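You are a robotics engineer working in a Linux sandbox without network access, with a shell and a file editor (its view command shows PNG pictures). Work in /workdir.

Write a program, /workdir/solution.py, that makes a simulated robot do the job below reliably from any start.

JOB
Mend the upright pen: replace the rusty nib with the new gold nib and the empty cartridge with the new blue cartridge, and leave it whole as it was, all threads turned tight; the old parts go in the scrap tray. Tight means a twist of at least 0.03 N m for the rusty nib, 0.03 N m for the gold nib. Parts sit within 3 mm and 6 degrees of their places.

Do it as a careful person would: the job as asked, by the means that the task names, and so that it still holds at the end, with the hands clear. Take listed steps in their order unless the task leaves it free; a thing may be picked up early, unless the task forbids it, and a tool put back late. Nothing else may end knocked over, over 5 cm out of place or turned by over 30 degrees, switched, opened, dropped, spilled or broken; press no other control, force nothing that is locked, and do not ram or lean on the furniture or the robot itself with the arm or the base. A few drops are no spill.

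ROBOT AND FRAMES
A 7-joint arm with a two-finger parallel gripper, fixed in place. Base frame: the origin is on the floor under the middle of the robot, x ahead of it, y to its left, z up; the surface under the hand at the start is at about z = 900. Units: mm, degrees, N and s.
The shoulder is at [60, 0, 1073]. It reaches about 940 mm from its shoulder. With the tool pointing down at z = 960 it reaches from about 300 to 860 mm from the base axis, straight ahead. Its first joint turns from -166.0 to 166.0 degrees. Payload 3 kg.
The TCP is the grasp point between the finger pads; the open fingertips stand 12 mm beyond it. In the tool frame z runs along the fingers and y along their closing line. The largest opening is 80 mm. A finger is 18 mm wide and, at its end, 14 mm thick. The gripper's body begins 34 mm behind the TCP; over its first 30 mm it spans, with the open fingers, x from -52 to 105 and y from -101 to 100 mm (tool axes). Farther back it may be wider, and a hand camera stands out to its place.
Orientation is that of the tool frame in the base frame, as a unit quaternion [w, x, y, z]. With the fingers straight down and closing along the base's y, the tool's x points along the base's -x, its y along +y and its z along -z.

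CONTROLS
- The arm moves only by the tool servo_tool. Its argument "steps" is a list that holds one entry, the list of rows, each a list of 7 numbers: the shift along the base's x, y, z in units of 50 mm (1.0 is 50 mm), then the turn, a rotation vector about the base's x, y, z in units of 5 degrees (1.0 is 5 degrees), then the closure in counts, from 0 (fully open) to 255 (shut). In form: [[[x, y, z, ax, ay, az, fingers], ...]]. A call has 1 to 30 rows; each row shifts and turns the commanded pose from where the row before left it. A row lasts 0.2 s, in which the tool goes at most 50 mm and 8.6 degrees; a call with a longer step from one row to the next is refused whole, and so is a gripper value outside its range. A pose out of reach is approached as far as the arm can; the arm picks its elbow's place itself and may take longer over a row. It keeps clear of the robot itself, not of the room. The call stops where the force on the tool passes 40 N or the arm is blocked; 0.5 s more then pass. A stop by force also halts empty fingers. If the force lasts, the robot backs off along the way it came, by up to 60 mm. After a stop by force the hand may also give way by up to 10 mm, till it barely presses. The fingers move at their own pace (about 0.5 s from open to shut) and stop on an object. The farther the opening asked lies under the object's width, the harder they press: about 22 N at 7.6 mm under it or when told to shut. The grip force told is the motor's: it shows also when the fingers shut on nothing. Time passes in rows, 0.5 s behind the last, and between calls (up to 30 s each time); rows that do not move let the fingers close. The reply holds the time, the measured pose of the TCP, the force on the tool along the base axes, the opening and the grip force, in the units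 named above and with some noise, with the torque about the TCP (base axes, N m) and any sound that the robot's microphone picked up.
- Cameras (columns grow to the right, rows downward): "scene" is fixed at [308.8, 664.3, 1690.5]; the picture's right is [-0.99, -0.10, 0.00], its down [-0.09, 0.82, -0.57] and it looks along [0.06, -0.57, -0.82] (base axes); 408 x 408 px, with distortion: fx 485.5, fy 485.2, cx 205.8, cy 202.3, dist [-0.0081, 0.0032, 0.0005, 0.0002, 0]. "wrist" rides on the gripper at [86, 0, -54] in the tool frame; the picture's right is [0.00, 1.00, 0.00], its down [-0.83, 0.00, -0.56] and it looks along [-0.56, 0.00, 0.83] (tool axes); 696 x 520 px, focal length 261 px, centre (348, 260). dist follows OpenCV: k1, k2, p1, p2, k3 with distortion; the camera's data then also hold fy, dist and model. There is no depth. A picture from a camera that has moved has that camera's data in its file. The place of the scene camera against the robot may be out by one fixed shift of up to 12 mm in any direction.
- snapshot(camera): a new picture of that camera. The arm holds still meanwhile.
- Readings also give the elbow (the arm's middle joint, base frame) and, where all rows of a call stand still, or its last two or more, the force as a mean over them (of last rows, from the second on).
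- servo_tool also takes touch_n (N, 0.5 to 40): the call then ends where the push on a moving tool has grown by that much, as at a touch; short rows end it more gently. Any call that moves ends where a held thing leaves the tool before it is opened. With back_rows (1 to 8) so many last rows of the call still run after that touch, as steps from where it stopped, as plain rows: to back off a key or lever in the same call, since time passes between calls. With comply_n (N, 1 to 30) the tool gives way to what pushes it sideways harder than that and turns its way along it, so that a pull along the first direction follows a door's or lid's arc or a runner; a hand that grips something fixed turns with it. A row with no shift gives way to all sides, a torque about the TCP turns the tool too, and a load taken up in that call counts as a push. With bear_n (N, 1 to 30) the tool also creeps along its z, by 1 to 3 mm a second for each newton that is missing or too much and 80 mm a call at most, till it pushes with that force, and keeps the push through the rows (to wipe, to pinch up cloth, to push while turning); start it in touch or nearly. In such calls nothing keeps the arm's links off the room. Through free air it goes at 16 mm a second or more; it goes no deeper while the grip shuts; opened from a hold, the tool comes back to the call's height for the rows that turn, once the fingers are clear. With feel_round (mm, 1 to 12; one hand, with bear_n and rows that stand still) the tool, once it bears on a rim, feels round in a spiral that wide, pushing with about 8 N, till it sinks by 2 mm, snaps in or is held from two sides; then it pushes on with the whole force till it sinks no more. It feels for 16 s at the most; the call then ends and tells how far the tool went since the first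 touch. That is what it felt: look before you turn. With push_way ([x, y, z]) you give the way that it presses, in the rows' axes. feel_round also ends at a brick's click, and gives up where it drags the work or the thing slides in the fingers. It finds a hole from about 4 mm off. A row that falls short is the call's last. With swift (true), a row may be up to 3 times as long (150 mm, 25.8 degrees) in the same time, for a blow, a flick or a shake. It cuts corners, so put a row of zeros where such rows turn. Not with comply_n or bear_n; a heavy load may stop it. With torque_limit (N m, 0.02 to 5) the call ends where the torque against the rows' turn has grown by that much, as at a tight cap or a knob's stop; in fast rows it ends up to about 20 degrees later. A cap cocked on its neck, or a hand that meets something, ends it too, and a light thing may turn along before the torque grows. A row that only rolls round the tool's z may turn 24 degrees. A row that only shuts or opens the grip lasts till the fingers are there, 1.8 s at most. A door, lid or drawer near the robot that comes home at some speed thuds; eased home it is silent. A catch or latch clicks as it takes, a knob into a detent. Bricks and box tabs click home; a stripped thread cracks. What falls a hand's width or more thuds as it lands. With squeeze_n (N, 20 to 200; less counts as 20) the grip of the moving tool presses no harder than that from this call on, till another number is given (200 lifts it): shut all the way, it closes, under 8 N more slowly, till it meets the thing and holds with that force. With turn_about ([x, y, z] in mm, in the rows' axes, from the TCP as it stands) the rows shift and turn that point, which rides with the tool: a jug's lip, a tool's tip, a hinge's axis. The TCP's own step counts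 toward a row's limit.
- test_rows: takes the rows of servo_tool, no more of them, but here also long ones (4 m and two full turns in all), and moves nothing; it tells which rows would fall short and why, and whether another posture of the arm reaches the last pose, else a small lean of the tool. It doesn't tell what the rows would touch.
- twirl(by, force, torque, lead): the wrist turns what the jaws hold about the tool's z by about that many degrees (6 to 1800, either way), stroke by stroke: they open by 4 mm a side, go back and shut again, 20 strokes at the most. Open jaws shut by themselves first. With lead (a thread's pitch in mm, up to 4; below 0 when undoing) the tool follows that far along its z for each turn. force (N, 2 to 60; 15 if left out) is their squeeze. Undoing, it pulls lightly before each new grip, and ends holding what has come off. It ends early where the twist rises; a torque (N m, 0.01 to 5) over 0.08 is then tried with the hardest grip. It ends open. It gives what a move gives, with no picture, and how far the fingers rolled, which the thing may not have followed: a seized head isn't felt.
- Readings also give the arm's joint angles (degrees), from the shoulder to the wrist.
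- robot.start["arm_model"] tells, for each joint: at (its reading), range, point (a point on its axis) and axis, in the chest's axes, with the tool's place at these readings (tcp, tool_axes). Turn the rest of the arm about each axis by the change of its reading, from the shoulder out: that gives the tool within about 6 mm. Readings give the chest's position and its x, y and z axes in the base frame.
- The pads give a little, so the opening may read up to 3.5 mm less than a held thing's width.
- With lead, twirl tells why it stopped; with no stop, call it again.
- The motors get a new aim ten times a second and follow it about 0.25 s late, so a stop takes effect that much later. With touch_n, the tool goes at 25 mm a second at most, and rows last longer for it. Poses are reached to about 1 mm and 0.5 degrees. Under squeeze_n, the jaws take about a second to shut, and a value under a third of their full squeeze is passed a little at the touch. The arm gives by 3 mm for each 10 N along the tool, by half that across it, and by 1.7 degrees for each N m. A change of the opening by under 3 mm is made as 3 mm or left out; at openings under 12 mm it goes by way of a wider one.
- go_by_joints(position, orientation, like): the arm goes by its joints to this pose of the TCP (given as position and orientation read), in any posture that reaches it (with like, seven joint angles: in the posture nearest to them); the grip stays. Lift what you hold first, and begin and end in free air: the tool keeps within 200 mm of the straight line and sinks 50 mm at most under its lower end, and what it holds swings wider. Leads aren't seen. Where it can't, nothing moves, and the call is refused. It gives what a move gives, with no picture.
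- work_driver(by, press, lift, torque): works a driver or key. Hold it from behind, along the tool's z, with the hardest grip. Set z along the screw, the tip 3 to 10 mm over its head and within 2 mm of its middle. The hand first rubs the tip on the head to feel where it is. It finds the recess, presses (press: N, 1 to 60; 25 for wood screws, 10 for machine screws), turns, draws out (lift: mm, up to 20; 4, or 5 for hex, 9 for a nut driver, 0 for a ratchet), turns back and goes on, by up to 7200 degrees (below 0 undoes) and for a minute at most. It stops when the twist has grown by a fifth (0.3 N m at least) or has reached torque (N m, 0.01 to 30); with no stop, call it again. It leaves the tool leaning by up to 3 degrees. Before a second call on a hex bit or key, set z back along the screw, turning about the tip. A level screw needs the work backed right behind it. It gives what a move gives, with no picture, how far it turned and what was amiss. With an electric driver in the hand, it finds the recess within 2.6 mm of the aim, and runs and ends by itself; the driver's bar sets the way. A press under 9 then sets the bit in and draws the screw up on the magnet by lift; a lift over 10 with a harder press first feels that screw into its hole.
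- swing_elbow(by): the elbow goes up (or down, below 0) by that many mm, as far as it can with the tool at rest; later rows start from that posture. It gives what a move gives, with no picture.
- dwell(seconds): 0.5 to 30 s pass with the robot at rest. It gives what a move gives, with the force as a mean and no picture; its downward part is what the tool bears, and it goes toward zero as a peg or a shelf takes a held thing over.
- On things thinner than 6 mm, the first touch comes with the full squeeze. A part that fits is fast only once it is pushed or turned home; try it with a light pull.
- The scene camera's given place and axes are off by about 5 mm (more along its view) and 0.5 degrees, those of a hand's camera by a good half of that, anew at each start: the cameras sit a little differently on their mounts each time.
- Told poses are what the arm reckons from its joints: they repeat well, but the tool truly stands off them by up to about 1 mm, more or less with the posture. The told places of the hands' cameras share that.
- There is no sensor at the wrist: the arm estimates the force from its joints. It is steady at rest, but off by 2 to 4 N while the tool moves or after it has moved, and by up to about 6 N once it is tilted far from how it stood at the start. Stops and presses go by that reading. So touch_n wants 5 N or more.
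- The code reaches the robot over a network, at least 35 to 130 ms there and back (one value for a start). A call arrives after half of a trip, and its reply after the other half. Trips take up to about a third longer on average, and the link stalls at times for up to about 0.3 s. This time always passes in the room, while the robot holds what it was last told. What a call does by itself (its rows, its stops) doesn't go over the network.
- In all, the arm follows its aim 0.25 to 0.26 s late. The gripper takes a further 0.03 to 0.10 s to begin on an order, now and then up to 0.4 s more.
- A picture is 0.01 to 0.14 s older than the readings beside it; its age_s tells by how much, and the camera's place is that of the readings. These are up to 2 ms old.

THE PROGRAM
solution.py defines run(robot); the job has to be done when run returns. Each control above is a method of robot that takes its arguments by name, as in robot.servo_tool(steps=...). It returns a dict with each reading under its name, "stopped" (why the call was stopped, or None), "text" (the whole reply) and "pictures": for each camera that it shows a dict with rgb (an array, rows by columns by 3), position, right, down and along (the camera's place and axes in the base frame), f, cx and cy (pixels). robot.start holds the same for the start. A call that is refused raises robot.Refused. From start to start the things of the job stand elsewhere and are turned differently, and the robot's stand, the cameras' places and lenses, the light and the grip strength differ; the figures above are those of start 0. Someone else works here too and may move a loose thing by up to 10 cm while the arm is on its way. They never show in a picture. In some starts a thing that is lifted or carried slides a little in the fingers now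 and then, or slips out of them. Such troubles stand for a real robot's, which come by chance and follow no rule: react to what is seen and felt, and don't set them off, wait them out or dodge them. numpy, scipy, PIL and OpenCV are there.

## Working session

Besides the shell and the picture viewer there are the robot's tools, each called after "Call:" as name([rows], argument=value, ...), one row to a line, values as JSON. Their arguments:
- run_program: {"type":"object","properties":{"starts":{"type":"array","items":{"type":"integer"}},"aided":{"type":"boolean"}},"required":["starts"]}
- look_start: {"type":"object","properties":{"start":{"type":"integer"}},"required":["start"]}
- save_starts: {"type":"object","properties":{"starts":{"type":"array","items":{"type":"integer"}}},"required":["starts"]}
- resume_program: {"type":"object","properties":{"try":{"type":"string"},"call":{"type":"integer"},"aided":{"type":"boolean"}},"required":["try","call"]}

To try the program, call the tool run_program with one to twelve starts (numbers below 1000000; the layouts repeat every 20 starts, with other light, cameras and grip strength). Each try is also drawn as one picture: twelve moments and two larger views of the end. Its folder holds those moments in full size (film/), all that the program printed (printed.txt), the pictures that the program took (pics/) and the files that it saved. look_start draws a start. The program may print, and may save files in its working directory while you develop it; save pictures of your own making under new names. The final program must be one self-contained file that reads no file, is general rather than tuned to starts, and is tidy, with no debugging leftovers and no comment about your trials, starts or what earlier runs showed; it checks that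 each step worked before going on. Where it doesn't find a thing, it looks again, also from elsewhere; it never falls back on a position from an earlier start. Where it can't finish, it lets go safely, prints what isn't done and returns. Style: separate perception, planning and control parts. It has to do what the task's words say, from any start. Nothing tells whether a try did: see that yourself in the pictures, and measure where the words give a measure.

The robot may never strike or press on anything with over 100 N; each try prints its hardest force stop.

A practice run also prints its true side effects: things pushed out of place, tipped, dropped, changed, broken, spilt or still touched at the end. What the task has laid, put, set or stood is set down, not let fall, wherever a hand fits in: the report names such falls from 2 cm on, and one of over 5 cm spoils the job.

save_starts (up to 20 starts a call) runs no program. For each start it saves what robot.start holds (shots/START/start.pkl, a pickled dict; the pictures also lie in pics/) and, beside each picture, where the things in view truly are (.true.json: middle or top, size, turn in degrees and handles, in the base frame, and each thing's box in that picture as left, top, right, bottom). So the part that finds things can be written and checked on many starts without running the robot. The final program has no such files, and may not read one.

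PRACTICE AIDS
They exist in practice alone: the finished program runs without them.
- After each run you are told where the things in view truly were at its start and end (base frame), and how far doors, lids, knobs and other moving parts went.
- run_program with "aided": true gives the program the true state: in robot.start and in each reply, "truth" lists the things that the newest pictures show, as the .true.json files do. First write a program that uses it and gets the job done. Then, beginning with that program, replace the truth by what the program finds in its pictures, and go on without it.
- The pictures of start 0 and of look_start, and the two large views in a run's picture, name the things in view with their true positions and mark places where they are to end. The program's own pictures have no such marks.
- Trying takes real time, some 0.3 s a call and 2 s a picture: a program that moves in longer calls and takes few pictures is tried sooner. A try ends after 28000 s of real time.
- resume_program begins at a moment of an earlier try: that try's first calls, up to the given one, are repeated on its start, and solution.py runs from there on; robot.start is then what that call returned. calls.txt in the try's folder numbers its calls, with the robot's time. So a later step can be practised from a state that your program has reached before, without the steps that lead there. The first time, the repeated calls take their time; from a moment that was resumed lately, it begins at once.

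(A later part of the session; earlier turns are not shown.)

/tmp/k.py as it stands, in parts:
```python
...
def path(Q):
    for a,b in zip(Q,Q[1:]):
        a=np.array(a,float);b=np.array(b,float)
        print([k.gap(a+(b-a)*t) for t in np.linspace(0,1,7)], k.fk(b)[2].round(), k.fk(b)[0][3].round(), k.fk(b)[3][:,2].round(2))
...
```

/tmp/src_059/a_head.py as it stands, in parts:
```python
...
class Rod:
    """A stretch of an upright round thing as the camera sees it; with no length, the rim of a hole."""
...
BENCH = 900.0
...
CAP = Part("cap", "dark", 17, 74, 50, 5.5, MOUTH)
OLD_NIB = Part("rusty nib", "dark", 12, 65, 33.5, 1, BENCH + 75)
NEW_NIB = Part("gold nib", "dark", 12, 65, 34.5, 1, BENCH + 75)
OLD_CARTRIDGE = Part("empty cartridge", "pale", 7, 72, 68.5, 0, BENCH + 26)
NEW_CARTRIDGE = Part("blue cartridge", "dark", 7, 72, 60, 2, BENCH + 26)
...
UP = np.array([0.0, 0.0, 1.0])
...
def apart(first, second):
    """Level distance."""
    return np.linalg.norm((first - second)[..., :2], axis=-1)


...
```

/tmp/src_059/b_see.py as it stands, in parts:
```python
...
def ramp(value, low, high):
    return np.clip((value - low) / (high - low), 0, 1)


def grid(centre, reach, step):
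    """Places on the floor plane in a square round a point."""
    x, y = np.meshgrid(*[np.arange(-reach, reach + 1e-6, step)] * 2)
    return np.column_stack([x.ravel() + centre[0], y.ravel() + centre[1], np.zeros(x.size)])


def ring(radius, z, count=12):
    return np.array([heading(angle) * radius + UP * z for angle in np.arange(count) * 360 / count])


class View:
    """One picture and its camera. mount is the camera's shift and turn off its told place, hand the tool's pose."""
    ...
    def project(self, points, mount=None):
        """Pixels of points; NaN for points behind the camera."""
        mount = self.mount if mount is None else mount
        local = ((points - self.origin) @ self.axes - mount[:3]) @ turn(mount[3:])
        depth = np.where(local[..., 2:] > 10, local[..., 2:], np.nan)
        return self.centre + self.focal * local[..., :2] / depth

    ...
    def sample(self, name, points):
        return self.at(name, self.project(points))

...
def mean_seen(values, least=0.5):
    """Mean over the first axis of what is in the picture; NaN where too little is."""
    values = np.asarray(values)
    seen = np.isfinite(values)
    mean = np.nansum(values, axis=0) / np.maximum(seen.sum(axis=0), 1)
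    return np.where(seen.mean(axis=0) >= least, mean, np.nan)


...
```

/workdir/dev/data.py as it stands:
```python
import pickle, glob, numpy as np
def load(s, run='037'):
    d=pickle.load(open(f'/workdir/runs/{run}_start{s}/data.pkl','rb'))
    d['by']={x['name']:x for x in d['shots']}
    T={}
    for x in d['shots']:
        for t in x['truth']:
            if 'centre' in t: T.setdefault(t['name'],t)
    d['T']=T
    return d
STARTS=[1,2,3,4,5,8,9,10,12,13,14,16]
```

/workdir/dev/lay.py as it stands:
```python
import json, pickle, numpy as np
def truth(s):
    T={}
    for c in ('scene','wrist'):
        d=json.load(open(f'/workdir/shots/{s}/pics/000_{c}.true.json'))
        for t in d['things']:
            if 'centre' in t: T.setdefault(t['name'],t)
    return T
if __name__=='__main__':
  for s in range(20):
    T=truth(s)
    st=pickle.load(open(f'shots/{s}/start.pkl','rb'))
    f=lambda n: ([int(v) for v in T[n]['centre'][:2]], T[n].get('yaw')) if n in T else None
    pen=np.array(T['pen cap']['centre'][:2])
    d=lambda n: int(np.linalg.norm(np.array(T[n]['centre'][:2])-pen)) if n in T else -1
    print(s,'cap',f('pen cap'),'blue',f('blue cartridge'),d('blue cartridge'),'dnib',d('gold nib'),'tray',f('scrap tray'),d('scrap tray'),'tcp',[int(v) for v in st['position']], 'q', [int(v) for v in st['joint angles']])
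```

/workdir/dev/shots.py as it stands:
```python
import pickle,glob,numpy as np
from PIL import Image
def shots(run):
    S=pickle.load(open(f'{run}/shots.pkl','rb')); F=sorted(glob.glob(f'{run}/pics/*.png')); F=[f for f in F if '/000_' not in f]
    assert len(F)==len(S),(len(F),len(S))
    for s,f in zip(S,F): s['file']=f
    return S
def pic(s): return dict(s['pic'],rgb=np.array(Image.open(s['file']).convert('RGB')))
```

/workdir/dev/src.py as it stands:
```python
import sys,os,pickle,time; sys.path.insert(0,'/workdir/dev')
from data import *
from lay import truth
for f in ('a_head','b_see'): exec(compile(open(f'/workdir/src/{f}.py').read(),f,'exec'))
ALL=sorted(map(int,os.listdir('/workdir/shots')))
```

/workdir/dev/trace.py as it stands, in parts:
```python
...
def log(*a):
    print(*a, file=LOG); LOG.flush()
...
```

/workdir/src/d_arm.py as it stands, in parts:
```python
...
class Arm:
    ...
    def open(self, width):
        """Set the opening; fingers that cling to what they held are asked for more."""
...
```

Call:
run_program(starts=[2007,2008,2000,2003,2005,2009,2012,2015], aided=true)

```text
start 2007: the program ran to its end; ended at 382 s after 217 calls; force stops 0; side effects: pen nib old was dropped, not set down; picture: runs/060_start2007/film.png
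truly, at the start (base frame, mm): blue cartridge middle [60.0, 584.0, 941.0], turned -43.0 degrees; gold nib middle [27.0, 615.0, 957.0], turned -43.0 degrees; pen cap middle [183.0, 480.0, 1017.0], turned -45.0 degrees; scrap tray top [290.0, 375.0, 904.0], turned -45.0 degrees; pen barrel middle [184.0, 481.0, 943.0], turned -45.0 degrees; spares block middle [60.0, 584.0, 915.0], turned -43.0 degrees; scrap tray middle [290.0, 375.0, 909.0], turned -45.0 degrees
truly, at the end (base frame, mm): blue cartridge middle [41.0, 611.0, 934.0], turned -145.0 degrees; gold nib middle [132.0, 531.0, 920.0], turned -136.0 degrees; pen cap middle [132.0, 554.0, 908.0], turned -30.0 degrees; rusty nib middle [242.0, 374.0, 913.0], turned 74.0 degrees; empty cartridge middle [245.0, 399.0, 917.0], turned -142.0 degrees; scrap tray top [290.0, 375.0, 904.0], turned -45.0 degrees; pen barrel middle [186.0, 480.0, 943.0], turned -66.0 degrees; spares block middle [60.0, 584.0, 915.0], turned -43.0 degrees; blank jotter middle [251.0, 668.0, 903.0], turned -49.0 degrees; scrap tray middle [290.0, 375.0, 909.0], turned -45.0 degrees; blank jotter middle [520.0, 400.0, 903.0], turned -46.0 degrees
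truly, parts that move: maker bench drawer one slides from 0 (shut) to 331 (open) mm: 0 at the start, 0 to 0 on the way, 0 at the end; hot foil press power switch turns from -45 (shut) to 45 (open) degrees: -45 at the start, -45 to -45 on the way, -45 at the end; hot foil press die slides from 0 (shut) to 18 (open) mm: -0 at the start, -0 to -0 on the way, -0 at the end; hot foil press table slides from 0 (shut) to 130 (open) mm: 0 at the start, 0 to 0 on the way, 0 at the end; hot foil press ram slides from 0 (shut) to 36 (open) mm: -0 at the start, -0 to -0 on the way, -0 at the end
cap [132, 554, 908] tilt 90 off 24 pen 89 blk 78 tray 241
rusty nib [242, 374, 913] tilt 83 off 35 pen 121 blk 278 tray 49
empty cartridge [245, 399, 917] tilt 108 off 17 pen 102 blk 262 tray 53
blue cartridge [47, 598, 957] tilt 35 off 27 pen 179 blk 18 tray 332
gold nib [132, 531, 920] tilt 62 off 54 pen 71 blk 89 tray 224

start 2008: the program ran to its end; ended at 369 s after 218 calls; force stops 0; side effects: pen nib old was dropped, not set down; picture: runs/060_start2008/film.png
truly, at the start (base frame, mm): blue cartridge middle [56.0, 557.0, 941.0], turned -43.0 degrees; gold nib middle [23.0, 587.0, 957.0], turned -43.0 degrees; pen cap middle [183.0, 551.0, 1017.0], turned -45.0 degrees; scrap tray top [290.0, 445.0, 904.0], turned -45.0 degrees; scrap tray middle [290.0, 445.0, 909.0], turned -45.0 degrees; pen barrel middle [184.0, 552.0, 943.0], turned -45.0 degrees; blank jotter middle [520.0, 470.0, 903.0], turned -46.0 degrees; hot foil press lever middle [615.0, 647.0, 1222.0], turned to -0.0 degrees (shut 0.0, open 65.0); spares block middle [56.0, 557.0, 915.0], turned -43.0 degrees; hot foil press ram middle [548.0, 732.0, 1086.0], slid to -0.0 (shut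 0.0, open 36.0)
truly, at the end (base frame, mm): blue cartridge middle [84.0, 557.0, 966.0], turned -49.0 degrees; gold nib middle [94.0, 570.0, 932.0], turned -52.0 degrees; pen cap middle [-18.0, 537.0, 908.0], turned 91.0 degrees; rusty nib middle [237.0, 498.0, 932.0], turned 101.0 degrees; empty cartridge middle [316.0, 428.0, 914.0], turned -81.0 degrees; scrap tray top [290.0, 445.0, 904.0], turned -45.0 degrees; spares block middle [55.0, 557.0, 915.0], turned -43.0 degrees; pen barrel middle [185.0, 551.0, 943.0], turned -24.0 degrees; blank jotter middle [251.0, 739.0, 903.0], turned -49.0 degrees; scrap tray middle [290.0, 445.0, 909.0], turned -45.0 degrees; blank jotter middle [177.0, 813.0, 903.0], turned -42.0 degrees; maker bench drawer one middle [220.0, 553.0, 750.0], slid to 0.0 (shut 0.0, open 331.0)
truly, parts that move: hot foil press lever turns from 0 (shut) to 65 (open) degrees: -0 at the start, -0 to -0 on the way, -0 at the end; hot foil press ram slides from 0 (shut) to 36 (open) mm: -0 at the start, -0 to -0 on the way, -0 at the end; maker bench drawer one slides from 0 (shut) to 331 (open) mm: 0 at the start, 0 to 0 on the way, 0 at the end; hot foil press power switch turns from -45 (shut) to 45 (open) degrees: -45 at the start, -45 to -45 on the way, -45 at the end; hot foil press die slides from 0 (shut) to 18 (open) mm: -0 at the start, -0 to -0 on the way, -0 at the end; hot foil press table slides from 0 (shut) to 130 (open) mm: 0 at the start, 0 to 0 on the way, 0 at the end; maker bench drawer two slides from 0 (shut) to 331 (open) mm: 0 at the start, 0 to 0 on the way, 0 at the end
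cap [-18, 537, 908] tilt 90 off 177 pen 201 blk 76 tray 322
rusty nib [237, 498, 932] tilt 0 off 7 pen 75 blk 191 tray 76
empty cartridge [316, 428, 914] tilt 79 off 29 pen 181 blk 291 tray 29
blue cartridge [85, 556, 966] tilt 0 off 6 pen 97 blk 29 tray 234
gold nib [94, 570, 932] tilt 0 off 24 pen 90 blk 40 tray 233

start 2000: the program ran to its end; ended at 372 s after 220 calls; force stops 0; side effects: pen nib old was dropped, not set down; picture: runs/060_start2000/film.png
truly, at the start (base frame, mm): blue cartridge middle [434.0, 422.0, 941.0], turned -104.0 degrees; gold nib middle [445.0, 466.0, 957.0], turned -104.0 degrees; pen cap middle [419.0, 260.0, 1017.0], turned -90.0 degrees; scrap tray top [420.0, 110.0, 904.0], turned -90.0 degrees; scrap tray middle [420.0, 110.0, 909.0], turned -90.0 degrees; pen barrel middle [420.0, 260.0, 943.0], turned -90.0 degrees; hot foil press lever middle [793.0, 23.0, 1222.0], turned to -0.0 degrees (shut 0.0, open 65.0); blank jotter middle [600.0, -35.0, 903.0], turned -91.0 degrees
truly, at the end (base frame, mm): blue cartridge middle [417.0, 409.0, 934.0], turned -128.0 degrees; gold nib middle [429.0, 326.0, 932.0], turned -144.0 degrees; pen cap middle [426.0, 361.0, 967.0], turned -80.0 degrees; rusty nib middle [422.0, 109.0, 910.0], turned -94.0 degrees; empty cartridge middle [435.0, 158.0, 917.0], turned 162.0 degrees; scrap tray top [420.0, 110.0, 904.0], turned -90.0 degrees; pen barrel middle [420.0, 260.0, 943.0], turned -112.0 degrees; spares block middle [434.0, 422.0, 915.0], turned -104.0 degrees; blank jotter middle [600.0, 345.0, 903.0], turned -94.0 degrees; blank jotter middle [600.0, 450.0, 903.0], turned -87.0 degrees; scrap tray middle [420.0, 110.0, 909.0], turned -90.0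 degrees; maker bench drawer one middle [447.0, 235.0, 750.0], slid to 0.0 (shut 0.0, open 331.0); hot foil press power switch middle [820.0, 320.0, 986.0], turned to -45.0 degrees (shut -45.0, open 45.0); hot foil press ram middle [805.0, 130.0, 1086.0], slid to -0.0 (shut 0.0, open 36.0); blank jotter middle [600.0, -35.0, 903.0], turned -91.0 degrees; hot foil press die middle [805.0, 130.0, 969.0], slid to -0.0 (shut 0.0, open 18.0)
truly, parts that move: hot foil press lever turns from 0 (shut) to 65 (open) degrees: -0 at the start, -0 to -0 on the way, -0 at the end; maker bench drawer one slides from 0 (shut) to 331 (open) mm: 0 at the start, 0 to 0 on the way, 0 at the end; hot foil press ram slides from 0 (shut) to 36 (open) mm: -0 at the start, -0 to -0 on the way, -0 at the end; hot foil press power switch turns from -45 (shut) to 45 (open) degrees: -45 at the start, -45 to -45 on the way, -45 at the end; hot foil press die slides from 0 (shut) to 18 (open) mm: -0 at the start, -0 to -0 on the way, -0 at the end; hot foil press table slides from 0 (shut) to 130 (open) mm: 0 at the start, 0 to 0 on the way, 0 at the end; maker bench drawer two slides from 0 (shut) to 331 (open) mm: 0 at the start, 0 to 0 on the way, 0 at the end
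cap [426, 361, 967] tilt 0 off 17 pen 101 blk 61 tray 254
rusty nib [422, 109, 910] tilt 90 off 3 pen 150 blk 313 tray 3
empty cartridge [435, 158, 917] tilt 107 off 86 pen 103 blk 264 tray 53
blue cartridge [417, 409, 934] tilt 90 off 50 pen 148 blk 21 tray 302
gold nib [429, 326, 932] tilt 0 off 5 pen 66 blk 96 tray 219

start 2003: the program ran to its end; ended at 363 s after 216 calls; force stops 0; side effects: none; picture: runs/060_start2003/film.png
truly, at the start (base frame, mm): blue cartridge middle [387.0, 383.0, 941.0], turned -74.0 degrees; gold nib middle [375.0, 426.0, 957.0], turned -74.0 degrees; pen cap middle [369.0, 260.0, 1017.0], turned -90.0 degrees; scrap tray top [392.0, 163.0, 904.0], turned -175.0 degrees; pen barrel middle [370.0, 260.0, 943.0], turned -90.0 degrees; spares block middle [387.0, 383.0, 915.0], turned -74.0 degrees; scrap tray middle [392.0, 163.0, 909.0], turned -175.0 degrees; blank jotter middle [550.0, 345.0, 903.0], turned -94.0 degrees
truly, at the end (base frame, mm): blue cartridge middle [375.0, 327.0, 933.0], turned -9.0 degrees; gold nib middle [374.0, 402.0, 962.0], turned -77.0 degrees; pen cap middle [346.0, 338.0, 908.0], turned -175.0 degrees; rusty nib middle [214.0, 162.0, 906.0], turned -172.0 degrees; empty cartridge middle [420.0, 140.0, 908.0], turned -117.0 degrees; scrap tray top [392.0, 163.0, 904.0], turned -175.0 degrees; spares block middle [388.0, 383.0, 915.0], turned -74.0 degrees; pen barrel middle [370.0, 260.0, 943.0], turned -91.0 degrees; blank jotter middle [550.0, 450.0, 903.0], turned -87.0 degrees; blank jotter middle [550.0, 345.0, 903.0], turned -94.0 degrees; scrap tray middle [392.0, 163.0, 909.0], turned -175.0 degrees; maker bench drawer one middle [397.0, 235.0, 750.0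], slid to 0.0 (shut 0.0, open 331.0)
truly, parts that move: maker bench drawer one slides from 0 (shut) to 331 (open) mm: 0 at the start, 0 to 0 on the way, 0 at the end; hot foil press ram slides from 0 (shut) to 36 (open) mm: -0 at the start, -0 to -0 on the way, -0 at the end; hot foil press power switch turns from -45 (shut) to 45 (open) degrees: -45 at the start, -45 to -45 on the way, -45 at the end; hot foil press die slides from 0 (shut) to 18 (open) mm: -0 at the start, -0 to -0 on the way, -0 at the end; hot foil press table slides from 0 (shut) to 130 (open) mm: 0 at the start, 0 to 0 on the way, 0 at the end
cap [346, 338, 908] tilt 90 off 55 pen 81 blk 61 tray 186
rusty nib [214, 162, 906] tilt 90 off 175 pen 184 blk 281 tray 180
empty cartridge [420, 140, 908] tilt 90 off 31 pen 129 blk 244 tray 31
blue cartridge [375, 327, 933] tilt 91 off 26 pen 67 blk 57 tray 169
gold nib [374, 402, 962] tilt 0 off 23 pen 142 blk 23 tray 244

start 2005: the program ran to its end; ended at 362 s after 212 calls; force stops 0; side effects: pen nib old was dropped, not set down; picture: runs/060_start2005/film.png
truly, at the start (base frame, mm): blue cartridge middle [341.0, 334.0, 941.0], turned -90.0 degrees; gold nib middle [342.0, 379.0, 957.0], turned -90.0 degrees; pen cap middle [469.0, 210.0, 1017.0], turned -90.0 degrees; scrap tray top [470.0, 60.0, 904.0], turned -90.0 degrees; pen barrel middle [470.0, 210.0, 943.0], turned -90.0 degrees; spares block middle [341.0, 334.0, 915.0], turned -90.0 degrees; scrap tray middle [470.0, 60.0, 909.0], turned -90.0 degrees; blank jotter middle [650.0, 295.0, 903.0], turned -94.0 degrees; blank jotter middle [650.0, 400.0, 903.0], turned -87.0 degrees
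truly, at the end (base frame, mm): blue cartridge middle [420.0, 194.0, 904.0], turned 152.0 degrees; gold nib middle [430.0, 416.0, 906.0], turned 67.0 degrees; pen cap middle [371.0, 230.0, 908.0], turned 39.0 degrees; rusty nib middle [457.0, 72.0, 910.0], turned -164.0 degrees; empty cartridge middle [496.0, 178.0, 934.0], turned -180.0 degrees; scrap tray top [470.0, 60.0, 904.0], turned -90.0 degrees; spares block middle [342.0, 333.0, 915.0], turned -91.0 degrees; pen barrel middle [470.0, 210.0, 943.0], turned -90.0 degrees; blank jotter middle [650.0, 400.0, 903.0], turned -87.0 degrees; blank jotter middle [650.0, 295.0, 903.0], turned -94.0 degrees; scrap tray middle [470.0, 60.0, 909.0], turned -90.0 degrees
truly, parts that move: maker bench drawer one slides from 0 (shut) to 331 (open) mm: 0 at the start, 0 to 0 on the way, 0 at the end; hot foil press power switch turns from -45 (shut) to 45 (open) degrees: -45 at the start, -45 to -45 on the way, -45 at the end; hot foil press die slides from 0 (shut) to 18 (open) mm: -0 at the start, -0 to -0 on the way, -0 at the end; hot foil press table slides from 0 (shut) to 130 (open) mm: 0 at the start, 0 to 0 on the way, 0 at the end; hot foil press ram slides from 0 (shut) to 36 (open) mm: -0 at the start, -0 to -0 on the way, -0 at the end; maker bench drawer two slides from 0 (shut) to 331 (open) mm: 0 at the start, 0 to 0 on the way, 0 at the end
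cap [372, 230, 908] tilt 90 off 74 pen 100 blk 107 tray 202
rusty nib [457, 72, 910] tilt 90 off 35 pen 137 blk 285 tray 23
empty cartridge [496, 178, 934] tilt 90 off 26 pen 40 blk 218 tray 127
blue cartridge [420, 194, 904] tilt 90 off 53 pen 52 blk 159 tray 149
gold nib [430, 416, 906] tilt 90 off 110 pen 210 blk 120 tray 365

start 2009: the program ran to its end; ended at 377 s after 216 calls; force stops 0; side effects: pen nib old was dropped, not set down; picture: runs/060_start2009/film.png
truly, at the start (base frame, mm): blue cartridge middle [43.0, 549.0, 941.0], turned -16.0 degrees; gold nib middle [0.0, 561.0, 957.0], turned -16.0 degrees; pen cap middle [183.0, 480.0, 1017.0], turned -45.0 degrees; scrap tray top [290.0, 375.0, 904.0], turned -45.0 degrees; spares block middle [43.0, 549.0, 915.0], turned -16.0 degrees; pen barrel middle [184.0, 481.0, 943.0], turned -45.0 degrees
truly, at the end (base frame, mm): blue cartridge middle [143.0, 552.0, 904.0], turned -53.0 degrees; gold nib middle [169.0, 488.0, 963.0], turned -71.0 degrees; pen cap middle [136.0, 576.0, 908.0], turned 108.0 degrees; rusty nib middle [238.0, 426.0, 933.0], turned 121.0 degrees; empty cartridge middle [289.0, 352.0, 915.0], turned 132.0 degrees; scrap tray top [290.0, 375.0, 904.0], turned -45.0 degrees; pen barrel middle [184.0, 481.0, 943.0], turned -44.0 degrees; spares block middle [43.0, 549.0, 915.0], turned -16.0 degrees; scrap tray middle [290.0, 375.0, 909.0], turned -45.0 degrees; blank jotter middle [251.0, 668.0, 903.0], turned -49.0 degrees; blank jotter middle [177.0, 742.0, 903.0], turned -42.0 degrees; blank jotter middle [520.0, 400.0, 903.0], turned -46.0 degrees; hot foil press table middle [543.0, 656.0, 921.0], slid to 0.0 (shut 0.0, open 130.0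)
truly, parts that move: maker bench drawer one slides from 0 (shut) to 331 (open) mm: 0 at the start, 0 to 0 on the way, 0 at the end; hot foil press power switch turns from -45 (shut) to 45 (open) degrees: -45 at the start, -45 to -45 on the way, -45 at the end; hot foil press die slides from 0 (shut) to 18 (open) mm: -0 at the start, -0 to -0 on the way, -0 at the end; hot foil press table slides from 0 (shut) to 130 (open) mm: 0 at the start, 0 to 0 on the way, 0 at the end; hot foil press ram slides from 0 (shut) to 36 (open) mm: -0 at the start, -0 to -0 on the way, -0 at the end
cap [137, 573, 908] tilt 90 off 58 pen 103 blk 96 tray 257
rusty nib [238, 426, 933] tilt 0 off 10 pen 76 blk 230 tray 79
empty cartridge [289, 352, 915] tilt 77 off 52 pen 166 blk 314 tray 19
blue cartridge [143, 552, 904] tilt 90 off 46 pen 81 blk 99 tray 236
gold nib [169, 488, 963] tilt 0 off 8 pen 16 blk 139 tray 172

start 2012: the program ran to its end; ended at 359 s after 214 calls; force stops 0; side effects: pen nib old was dropped, not set down; picture: runs/060_start2012/film.png
truly, at the start (base frame, mm): blue cartridge middle [113.0, 657.0, 941.0], turned -44.0 degrees; gold nib middle [80.0, 688.0, 957.0], turned -44.0 degrees; pen cap middle [148.0, 515.0, 1017.0], turned -45.0 degrees; scrap tray top [255.0, 410.0, 904.0], turned -45.0 degrees; scrap tray middle [255.0, 410.0, 909.0], turned -45.0 degrees; pen barrel middle [149.0, 516.0, 943.0], turned -45.0 degrees; hot foil press lever middle [580.0, 612.0, 1222.0], turned to -0.0 degrees (shut 0.0, open 65.0); blank jotter middle [484.0, 435.0, 903.0], turned -46.0 degrees; hot foil press ram middle [513.0, 696.0, 1086.0], slid to -0.0 (shut 0.0, open 36.0)
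truly, at the end (base frame, mm): blue cartridge middle [86.0, 553.0, 904.0], turned -25.0 degrees; gold nib middle [138.0, 585.0, 906.0], turned 92.0 degrees; pen cap middle [148.0, 607.0, 967.0], turned -18.0 degrees; rusty nib middle [231.0, 385.0, 910.0], turned 60.0 degrees; empty cartridge middle [268.0, 393.0, 908.0], turned -138.0 degrees; scrap tray top [255.0, 410.0, 904.0], turned -45.0 degrees; pen barrel middle [148.0, 516.0, 943.0], turned -42.0 degrees; spares block middle [113.0, 657.0, 915.0], turned -44.0 degrees; blank jotter middle [216.0, 704.0, 903.0], turned -49.0 degrees; blank jotter middle [141.0, 778.0, 903.0], turned -42.0 degrees; scrap tray middle [255.0, 410.0, 909.0], turned -45.0 degrees; blank jotter middle [484.0, 435.0, 903.0], turned -46.0 degrees; hot foil press table middle [508.0, 692.0, 921.0], slid to 0.0 (shut 0.0, open 130.0)
truly, parts that move: hot foil press lever turns from 0 (shut) to 65 (open) degrees: -0 at the start, -0 to -0 on the way, -0 at the end; hot foil press ram slides from 0 (shut) to 36 (open) mm: -0 at the start, -0 to -0 on the way, -0 at the end; maker bench drawer one slides from 0 (shut) to 331 (open) mm: 0 at the start, 0 to 0 on the way, 0 at the end; hot foil press power switch turns from -45 (shut) to 45 (open) degrees: -45 at the start, -45 to -45 on the way, -45 at the end; hot foil press die slides from 0 (shut) to 18 (open) mm: -0 at the start, -0 to -0 on the way, -0 at the end; hot foil press table slides from 0 (shut) to 130 (open) mm: 0 at the start, 0 to 0 on the way, 0 at the end
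cap [148, 607, 967] tilt 0 off 6 pen 89 blk 62 tray 225
rusty nib [231, 385, 910] tilt 90 off 45 pen 155 blk 297 tray 34
empty cartridge [268, 393, 908] tilt 90 off 27 pen 171 blk 307 tray 19
blue cartridge [86, 553, 904] tilt 90 off 56 pen 72 blk 108 tray 223
gold nib [138, 585, 906] tilt 90 off 29 pen 69 blk 77 tray 212

start 2015: the program ran to its end; ended at 367 s after 213 calls; force stops 0; side effects: pen nib old was dropped, not set down; pen ink old was dropped, not set down; picture: runs/060_start2015/film.png
truly, at the start (base frame, mm): blue cartridge middle [105.0, 603.0, 941.0], turned -73.0 degrees; gold nib middle [92.0, 646.0, 957.0], turned -73.0 degrees; pen cap middle [218.0, 445.0, 1017.0], turned -45.0 degrees; scrap tray top [325.0, 339.0, 904.0], turned -45.0 degrees; pen barrel middle [219.0, 445.0, 943.0], turned -45.0 degrees; scrap tray middle [325.0, 339.0, 909.0], turned -45.0 degrees; hot foil press lever middle [650.0, 541.0, 1222.0], turned to -0.0 degrees (shut 0.0, open 65.0)
truly, at the end (base frame, mm): blue cartridge middle [163.0, 494.0, 904.0], turned 20.0 degrees; gold nib middle [126.0, 676.0, 906.0], turned 40.0 degrees; pen cap middle [141.0, 530.0, 937.0], turned -7.0 degrees; rusty nib middle [251.0, 417.0, 933.0], turned 95.0 degrees; empty cartridge middle [288.0, 367.0, 917.0], turned 103.0 degrees; scrap tray top [325.0, 339.0, 904.0], turned -45.0 degrees; spares block middle [106.0, 603.0, 915.0], turned -74.0 degrees; blank jotter middle [212.0, 707.0, 903.0], turned -42.0 degrees; blank jotter middle [286.0, 633.0, 903.0], turned -49.0 degrees; pen barrel middle [219.0, 446.0, 943.0], turned -44.0 degrees; maker bench drawer one middle [256.0, 447.0, 750.0], slid to 0.0 (shut 0.0, open 331.0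); scrap tray middle [325.0, 339.0, 909.0], turned -45.0 degrees
truly, parts that move: hot foil press lever turns from 0 (shut) to 65 (open) degrees: -0 at the start, -0 to -0 on the way, -0 at the end; maker bench drawer one slides from 0 (shut) to 331 (open) mm: 0 at the start, 0 to 0 on the way, 0 at the end; hot foil press ram slides from 0 (shut) to 36 (open) mm: -0 at the start, -0 to -0 on the way, -0 at the end; hot foil press power switch turns from -45 (shut) to 45 (open) degrees: -45 at the start, -45 to -45 on the way, -45 at the end; hot foil press die slides from 0 (shut) to 18 (open) mm: -0 at the start, -0 to -0 on the way, -0 at the end; hot foil press table slides from 0 (shut) to 130 (open) mm: 0 at the start, 0 to 0 on the way, 0 at the end; maker bench drawer two slides from 0 (shut) to 331 (open) mm: 0 at the start, 0 to 0 on the way, 0 at the end
cap [147, 526, 937] tilt 0 off 10 pen 108 blk 87 tray 260
rusty nib [254, 412, 933] tilt 0 off 6 pen 47 blk 241 tray 104
empty cartridge [288, 367, 917] tilt 106 off 14 pen 104 blk 298 tray 49
blue cartridge [163, 494, 904] tilt 90 off 43 pen 74 blk 123 tray 226
gold nib [126, 676, 906] tilt 90 off 54 pen 248 blk 76 tray 393
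```

```bash
cd /workdir; cat > dev/drops.py <<'E'
import sys,re,glob; sys.path.insert(0,'/workdir/dev')
from src import *
from shots import *
NM={'pen cap':CAP,'rusty nib':OLD_NIB,'empty cartridge':OLD_CARTRIDGE,'blue cartridge':NEW_CARTRIDGE,'gold nib':NEW_NIB}
def cases(run='060'):
    """each drop: part, first four views, close four views, truth"""
    out=[]
    for d in sorted(glob.glob(f'/workdir/runs/{run}_start*')):
        S=shots(d); ks=[k for k in range(1,len(S)) if S[k]['n']==S[k-1]['n']+1 and k+4<len(S) and S[k-4]['pos'][2]>1110 and S[k-1]['pos'][2]>1110]
        for k,name in zip(ks,NM):
            T={}
            for s in S[k:k+5]:
                for t in s['truth']:
                    if 'centre' in t and 'goal' not in t['name']: T[t['name']]=t
            out.append(dict(start=d[-4:],name=name,part=NM[name],far=S[k-4:k],near=S[k+1:k+5],T=T,t=T.get(name),S=S))
    return out
def view(s): return View(pic(s),s['mount'].copy(),(s['pos'],s['rot']))
if __name__=='__main__':
    from PIL import ImageDraw
    C=cases(); print(len(C)); print(C[0]['t'])
    for g,names in enumerate((['pen cap','gold nib'],['blue cartridge','empty cartridge','rusty nib'])):
        sel=[c for n in names for c in C if c['name']==n]
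        W=Image.new('RGB',(8*200,len(names)*400))
        for i,c in enumerate(sel):
            for j in (0,1):
                s=c['near'][j]; v=view(s); p=v.project(np.array(c['t']['centre'],float))
                im=Image.open(s['file']).convert('RGB').crop((int(p[0])-66,int(p[1])-66,int(p[0])+67,int(p[1])+67)).resize((200,200),Image.BICUBIC)
                ImageDraw.Draw(im).text((2,2),c['start']+' t%s'%c['t']['tilt'],fill=(255,255,0)); W.paste(im,(i%8*200,i//8*400+j*200))
        W.save(f'/tmp/d{g}.png')
E
python3 dev/drops.py
```

```text
40
{'name': 'pen cap', 'centre': [426.0, 361.0, 967.0], 'size': [17.0, 20.0, 74.0], 'yaw': -80.0, 'tilt': 0, 'foot_top_z': [930.0, 1004.0]}
```

View /tmp/d0.png

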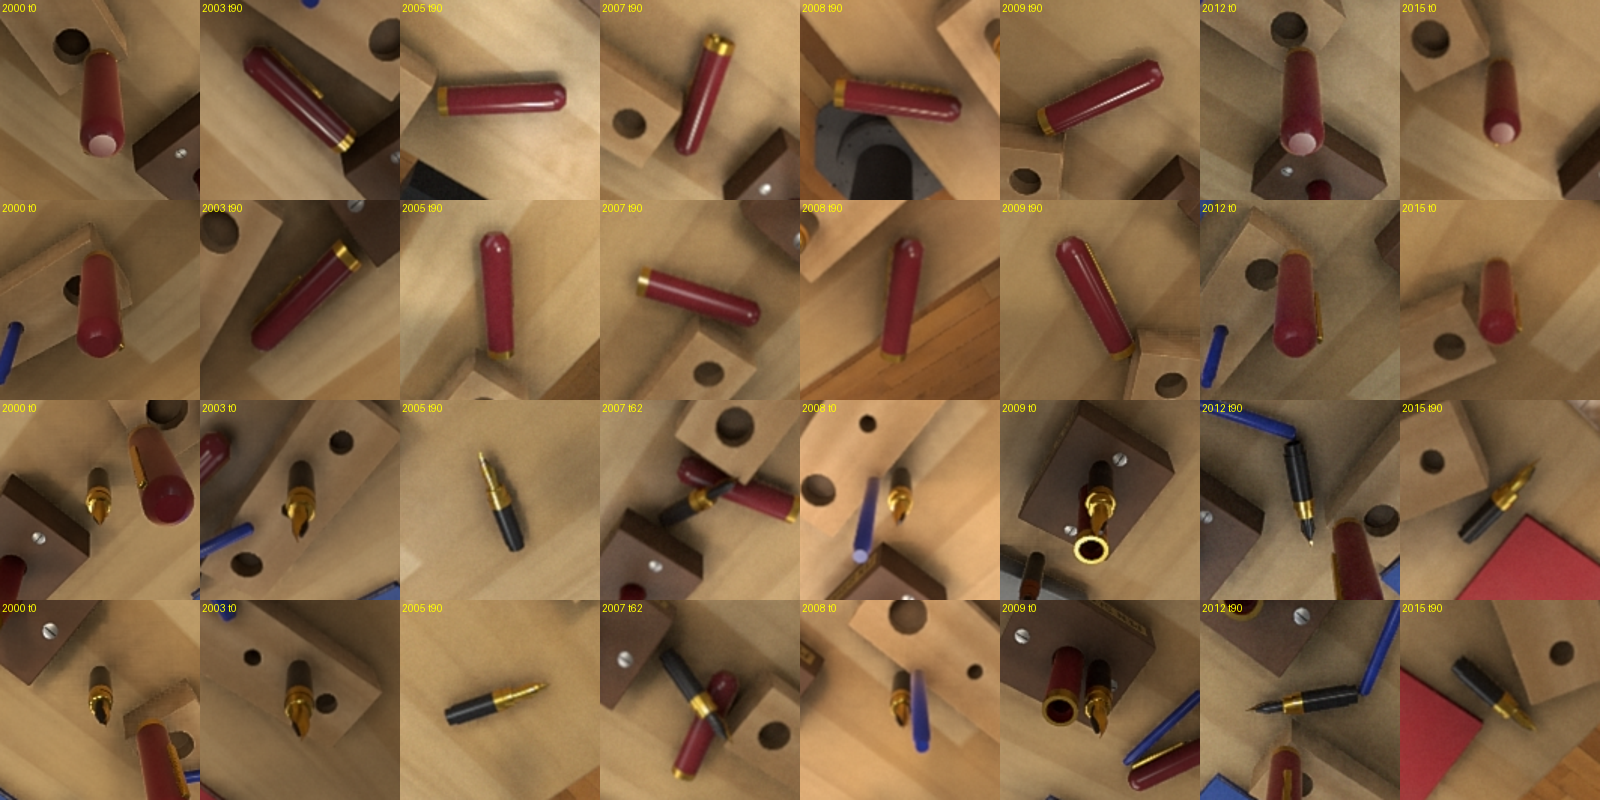

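View /tmp/d1.png

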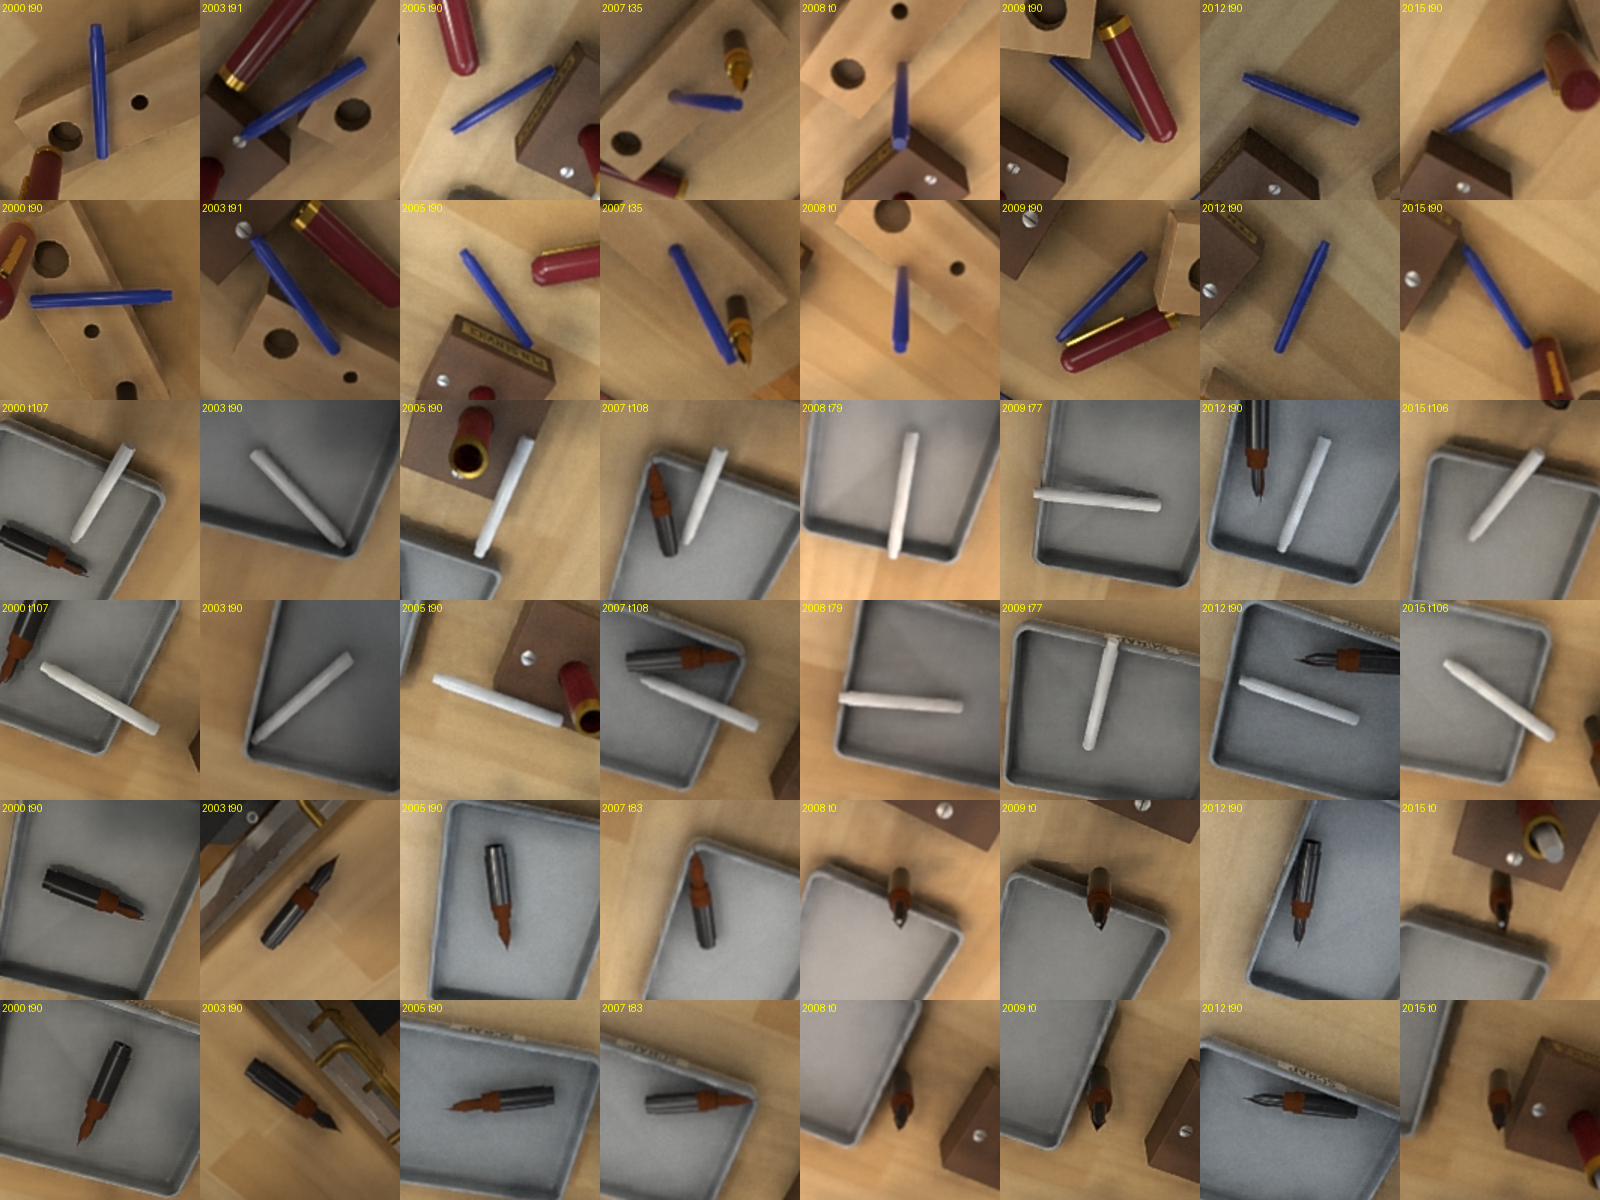

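```bash
cd /workdir; cat > dev/p1.py <<'E'
LOOKS = {
    CAP: [Rod("red", 8.5, 6.5, 68), Rod("gold", 8.5, 0, 6.5)],
    OLD_NIB: [Rod("dark", 6, 0, 32), Rod("rust", 6, 32, 41)],
    NEW_NIB: [Rod("dark", 6, 0, 32), Rod("gold", 6, 32, 41)],
    OLD_CARTRIDGE: [Rod("pale", 3.5, 0, 72)],
    NEW_CARTRIDGE: [Rod("blue", 3.5, 0, 72)],
}


def unit(vectors):
    return vectors / (np.linalg.norm(vectors, axis=-1, keepdims=True) + 1e-9)


def pose_score(views, rods, feet, axes, slack):
    """How well the sides and ends of a part's rods show within slack, for each foot and axis; 1 at best."""
    scores = []
    for view in views:
        aside = unit(np.cross(axes, view.origin - feet))
        front, terms = np.cross(aside, axes), []
        for rod in rods:
            def step(inside, outside):
                return np.clip(view.sample(rod.colour, inside) - view.sample(rod.colour, outside), -1, 1)

            count = int((rod.high - rod.low) / 10) + 2
            line = feet + axes * np.linspace(rod.low + 2, rod.high - 2, count)[:, None, None]
            terms += list(np.minimum(*[step(line + way * max(rod.radius - slack, 0), line + way * (rod.radius + slack))
                                       for way in (aside, -aside)]))
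            for end, out in (rod.low, -axes), (rod.high, axes):
                edge = feet + axes * end + front * rod.radius
                terms.append(step(edge - out * slack * 1.5, edge + out * slack * 1.5))
        scores.append(mean_seen(terms, 0.9))
    return np.nan_to_num(mean_seen(scores))


def spot_part(views, part, near, reach, taken):
    rods = LOOKS[part]
    middle = (rods[0].low + rods[0].high) / 2
    places = grid(near, reach, 3)
    places = places[np.min([apart(places, place) for place in taken], axis=0) > 9]
    places = np.vstack([places + UP * z for z in np.arange(BENCH + part.width / 2, BENCH + 72, 5)])
    shown = []
    for view in views:
        size = 2 * int(part.width * view.focal / (view.origin[2] - BENCH - 40)) + 1
        view.maps["thin"] = cv2.morphologyEx(view.maps[rods[0].colour], cv2.MORPH_TOPHAT, np.ones((size, size)))
        shown.append(np.minimum(view.sample("thin", places), 1))
    places = places[np.argsort(-np.nan_to_num(mean_seen(shown, 0.7)))[:2400:3]]
    ways = np.vstack([UP] + [unit(ring(1, z, 30)) for z in (-0.3, 0, 0.3, 1.2)])
    axes = np.tile(ways, (len(places), 1))
    middles = np.repeat(places, len(ways), axis=0)
    scores = pose_score(views, rods, middles - axes * middle, axes, 4)
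    found, rng = [], np.random.default_rng(0)
    for _ in range(6):
        best = scores.argmax()
        place, axis = middles[best], axes[best]
        scores[(np.linalg.norm(middles - place, axis=1) < 25) & (axes @ axis > 0.8)] = -1
        for slack in (4, 3, 2, 2, 1.5, 1.5):
            pass
        for spread in np.geomspace(4, 0.15, 12):
            tried = place + rng.normal(size=(150, 3)) * spread, unit(axis + rng.normal(size=(150, 3)) * spread / 25)
            fits = pose_score(views, rods, tried[0] - tried[1] * middle, tried[1], max(spread, 1.5))
            place, axis = (each[np.argsort(fits)[-8:]].mean(axis=0) for each in tried)
        found.append((fits.max(), place - unit(axis) * middle, unit(axis)))
    return sorted(found, key=lambda each: -each[0])
E
cat > dev/t1.py <<'E'
import sys; sys.path.insert(0,'/workdir/dev')
from drops import *
import drops
exec(open('/workdir/dev/p1.py').read())
def vw(s):
    v=view(s); rgb=cv2.GaussianBlur(pic(s)['rgb'].astype(np.float32),(0,0),0.7); r,g,b=np.log(rgb+6).transpose(2,0,1)
    v.maps['pale']=2.5*b; v.maps['rust']=ramp(r-g,.45,.65)*ramp(g-b,.1,.4); return v
def one(c):
    t=np.array(c['t']['centre'],float); out=[]
    taken=[c['far'][0]['pen']]
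    if c['name'] in('rusty nib',): taken.append(np.array([x for s in c['S'] for x in s['truth'] if x['name']=='gold nib' and 'centre' in x][0]['centre'],float))
    for key,near,reach in (('far',c['far'][0]['pos'],230),('near',t,50)):
        t0=time.time(); F=spot_part([vw(s) for s in c[key]],c['part'],near,reach,taken); sc,foot,ax=F[0]
        d=foot+ax*c['part'].length/2-t
        other=[f[0] for f in F if np.linalg.norm(f[1]+f[2]*c['part'].length/2-t)>30]
        out.append('%.2f (oth %.2f) along %4.1f side %3.1f dz %4.1f tilt %5.1f'%(sc,max(other,default=0),d@ax,np.linalg.norm((d-ax*(d@ax))[:2]),d[2],np.degrees(np.arccos(ax[2]))))
    return '%s %-15s t%3d z%d | %s'%(c['start'],c['name'],c['t']['tilt'],t[2],' | '.join(out))
if __name__=='__main__':
    from multiprocessing import Pool
    C=sorted(cases(),key=lambda c:c['name']); t0=time.time()
    def go(i): return one(C[i])
    print('\n'.join(Pool(os.cpu_count()).map(go,range(len(C))))); print(time.time()-t0,os.cpu_count())
E
python3 dev/t1.py
```

```text
2000 blue cartridge  t 90 z934 | 0.77 (oth 0.00) along -1.0 side 0.6 dz -0.4 tilt  90.2 | 0.91 (oth 0.00) along  1.0 side 0.5 dz -1.1 tilt  89.6
2003 blue cartridge  t 91 z933 | 0.92 (oth 0.00) along  0.9 side 1.0 dz -0.2 tilt  91.6 | 0.98 (oth 0.00) along  0.3 side 0.7 dz  0.4 tilt  91.3
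2005 blue cartridge  t 90 z904 | 0.47 (oth 0.00) along  0.8 side 1.7 dz -0.5 tilt  86.9 | 0.67 (oth 0.00) along  0.5 side 1.6 dz -0.5 tilt  88.3
2007 blue cartridge  t 35 z957 | 0.53 (oth 0.00) along  5.4 side 0.2 dz  4.3 tilt  35.6 | 0.58 (oth 0.26) along  3.2 side 0.1 dz  2.7 tilt  35.1
2008 blue cartridge  t  0 z966 | 0.26 (oth 0.20) along -14.4 side 7.1 dz -8.2 tilt  31.0 | 0.33 (oth 0.00) along  2.8 side 1.3 dz  2.8 tilt   0.2
2009 blue cartridge  t 90 z904 | 0.70 (oth 0.00) along -0.8 side 0.2 dz -1.1 tilt  88.8 | 0.83 (oth 0.00) along  0.7 side 0.4 dz -1.1 tilt  90.3
2012 blue cartridge  t 90 z904 | 0.81 (oth 0.00) along  1.1 side 0.6 dz -0.2 tilt  88.8 | 0.92 (oth 0.00) along  0.5 side 0.4 dz -0.2 tilt  89.9
2015 blue cartridge  t 90 z904 | 0.53 (oth 0.28) along -0.1 side 0.9 dz -0.3 tilt  89.6 | 0.66 (oth 0.00) along  0.4 side 0.6 dz -0.8 tilt  89.9
2000 empty cartridge t107 z917 | 0.97 (oth 0.23) along -1.5 side 0.8 dz  1.3 tilt 108.1 | 0.98 (oth 0.00) along  0.0 side 0.4 dz  0.3 tilt 107.1
2003 empty cartridge t 90 z908 | 0.92 (oth 0.30) along -0.2 side 0.2 dz  1.6 tilt  92.1 | 0.92 (oth 0.27) along -0.3 side 0.1 dz  1.6 tilt  93.0
2005 empty cartridge t 90 z934 | 1.00 (oth 0.43) along  0.1 side 1.4 dz  0.2 tilt  89.8 | 1.00 (oth 0.00) along -0.6 side 1.2 dz  0.4 tilt  89.1
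2007 empty cartridge t108 z917 | 0.97 (oth 0.55) along  1.2 side 0.5 dz  1.1 tilt  72.3 | 0.98 (oth 0.49) along -2.3 side 0.8 dz  3.1 tilt 108.7
2008 empty cartridge t 79 z914 | 0.95 (oth 0.38) along -1.0 side 0.6 dz  0.9 tilt  79.6 | 0.98 (oth 0.39) along -0.5 side 0.8 dz  1.5 tilt  79.6
2009 empty cartridge t 77 z915 | 0.99 (oth 0.00) along  0.8 side 0.5 dz  0.3 tilt  76.9 | 1.00 (oth 0.00) along -1.1 side 0.3 dz  1.0 tilt 101.8
2012 empty cartridge t 90 z908 | 0.97 (oth 0.00) along  0.3 side 0.7 dz  0.9 tilt  89.5 | 1.00 (oth 0.00) along -0.2 side 0.6 dz  0.7 tilt  89.7
2015 empty cartridge t106 z917 | 0.93 (oth 0.00) along -1.3 side 1.0 dz  1.3 tilt 106.4 | 0.96 (oth 0.00) along -1.0 side 1.1 dz  0.3 tilt 105.9
2000 gold nib        t  0 z932 | 0.36 (oth 0.36) along 82.2 side 192.8 dz -14.4 tilt 110.0 | 0.37 (oth 0.18) along -5.0 side 0.9 dz -5.0 tilt   1.0
2003 gold nib        t  0 z962 | 0.42 (oth 0.42) along 51.9 side 127.8 dz  2.4 tilt  20.0 | 0.56 (oth 0.24) along -1.6 side 0.3 dz -1.6 tilt   2.1
2005 gold nib        t 90 z906 | 0.52 (oth 0.52) along 108.0 side 188.3 dz 64.5 tilt  13.6 | 0.57 (oth 0.46) along -1.9 side 0.3 dz  0.0 tilt  90.5
2007 gold nib        t 62 z920 | 0.34 (oth 0.27) along -2.9 side 1.8 dz -6.6 tilt  84.1 | 0.46 (oth 0.32) along -2.5 side 0.6 dz -2.9 tilt  75.8
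2008 gold nib        t  0 z932 | 0.26 (oth 0.26) along 110.5 side 13.5 dz  2.2 tilt  71.5 | 0.24 (oth 0.20) along -2.0 side 1.6 dz -2.1 tilt   3.7
2009 gold nib        t  0 z963 | 0.29 (oth 0.29) along 140.3 side 188.7 dz -51.1 tilt 110.6 | 0.26 (oth 0.00) along -5.0 side 4.1 dz -9.6 tilt  61.6
2012 gold nib        t 90 z906 | 0.56 (oth 0.41) along -1.4 side 1.5 dz  0.9 tilt  89.2 | 0.53 (oth 0.41) along -1.6 side 1.5 dz  0.3 tilt  90.6
2015 gold nib        t 90 z906 | 0.63 (oth 0.63) along 169.3 side 176.4 dz 58.0 tilt  29.8 | 0.51 (oth 0.29) along  0.2 side 1.5 dz  2.9 tilt  84.1
2000 pen cap         t  0 z967 | 0.21 (oth 0.21) along  3.5 side 5.3 dz  4.5 tilt  11.7 | 0.28 (oth 0.00) along  1.4 side 0.9 dz  1.4 tilt   0.7
2003 pen cap         t 90 z908 | 0.58 (oth 0.00) along -1.2 side 0.5 dz  0.7 tilt  89.2 | 0.46 (oth 0.00) along -1.3 side 0.1 dz  1.1 tilt  90.2
2005 pen cap         t 90 z908 | 0.42 (oth 0.10) along  0.5 side 1.0 dz -0.0 tilt  88.8 | 0.46 (oth 0.00) along  0.5 side 0.8 dz  2.1 tilt  87.7
2007 pen cap         t 90 z908 | 0.35 (oth 0.20) along -0.7 side 0.7 dz  1.0 tilt  87.9 | 0.45 (oth 0.00) along -0.9 side 0.9 dz  1.4 tilt  88.8
2008 pen cap         t 90 z908 | 0.39 (oth 0.17) along -3.1 side 0.3 dz -0.7 tilt  92.6 | 0.65 (oth 0.00) along -2.1 side 0.9 dz  0.4 tilt  89.5
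2009 pen cap         t 90 z908 | 0.59 (oth 0.00) along -1.6 side 1.4 dz  0.7 tilt  88.5 | 0.76 (oth 0.00) along  0.0 side 1.4 dz  1.5 tilt  90.1
2012 pen cap         t  0 z967 | 0.22 (oth 0.20) along -1.3 side 13.5 dz  6.3 tilt  28.8 | 0.20 (oth 0.00) along -8.9 side 14.4 dz  7.3 tilt  43.7
2015 pen cap         t  0 z937 | 0.19 (oth 0.19) along -80.7 side 75.5 dz -18.1 tilt  35.6 | 0.22 (oth 0.15) along -4.6 side 13.8 dz  6.2 tilt  35.8
2000 rusty nib       t 90 z910 | 0.60 (oth 0.37) along  0.1 side 0.2 dz  0.7 tilt  90.2 | 0.60 (oth 0.39) along  0.0 side 0.1 dz -0.1 tilt  90.3
2003 rusty nib       t 90 z906 | 0.51 (oth 0.48) along -1.1 side 0.1 dz -1.2 tilt  91.0 | 0.66 (oth 0.23) along  0.3 side 0.9 dz -0.5 tilt  90.1
2005 rusty nib       t 90 z910 | 0.36 (oth 0.20) along  3.6 side 1.3 dz  3.4 tilt  85.6 | 0.39 (oth 0.28) along  1.1 side 0.1 dz  0.4 tilt  86.8
2007 rusty nib       t 83 z913 | 0.33 (oth 0.27) along  0.7 side 0.6 dz -0.1 tilt  83.6 | 0.40 (oth 0.21) along  0.8 side 0.5 dz  0.4 tilt  83.2
2008 rusty nib       t  0 z932 | 0.50 (oth 0.50) along -8.0 side 230.1 dz 27.6 tilt   8.8 | 0.32 (oth 0.00) along  1.7 side 0.7 dz  1.6 tilt  12.5
2009 rusty nib       t  0 z933 | 0.37 (oth 0.37) along 267.7 side 72.1 dz 10.8 tilt  91.3 | 0.35 (oth 0.00) along  0.0 side 0.3 dz  0.0 tilt   7.9
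2012 rusty nib       t 90 z910 | 0.33 (oth 0.31) along -0.4 side 1.0 dz  1.1 tilt  90.0 | 0.39 (oth 0.23) along -0.5 side 0.9 dz  0.6 tilt  91.1
2015 rusty nib       t  0 z933 | 0.30 (oth 0.30) along 49.2 side 159.8 dz -19.2 tilt  91.4 | 0.43 (oth 0.18) along -1.3 side 0.4 dz -1.3 tilt   1.9
143.2216169834137 2
```

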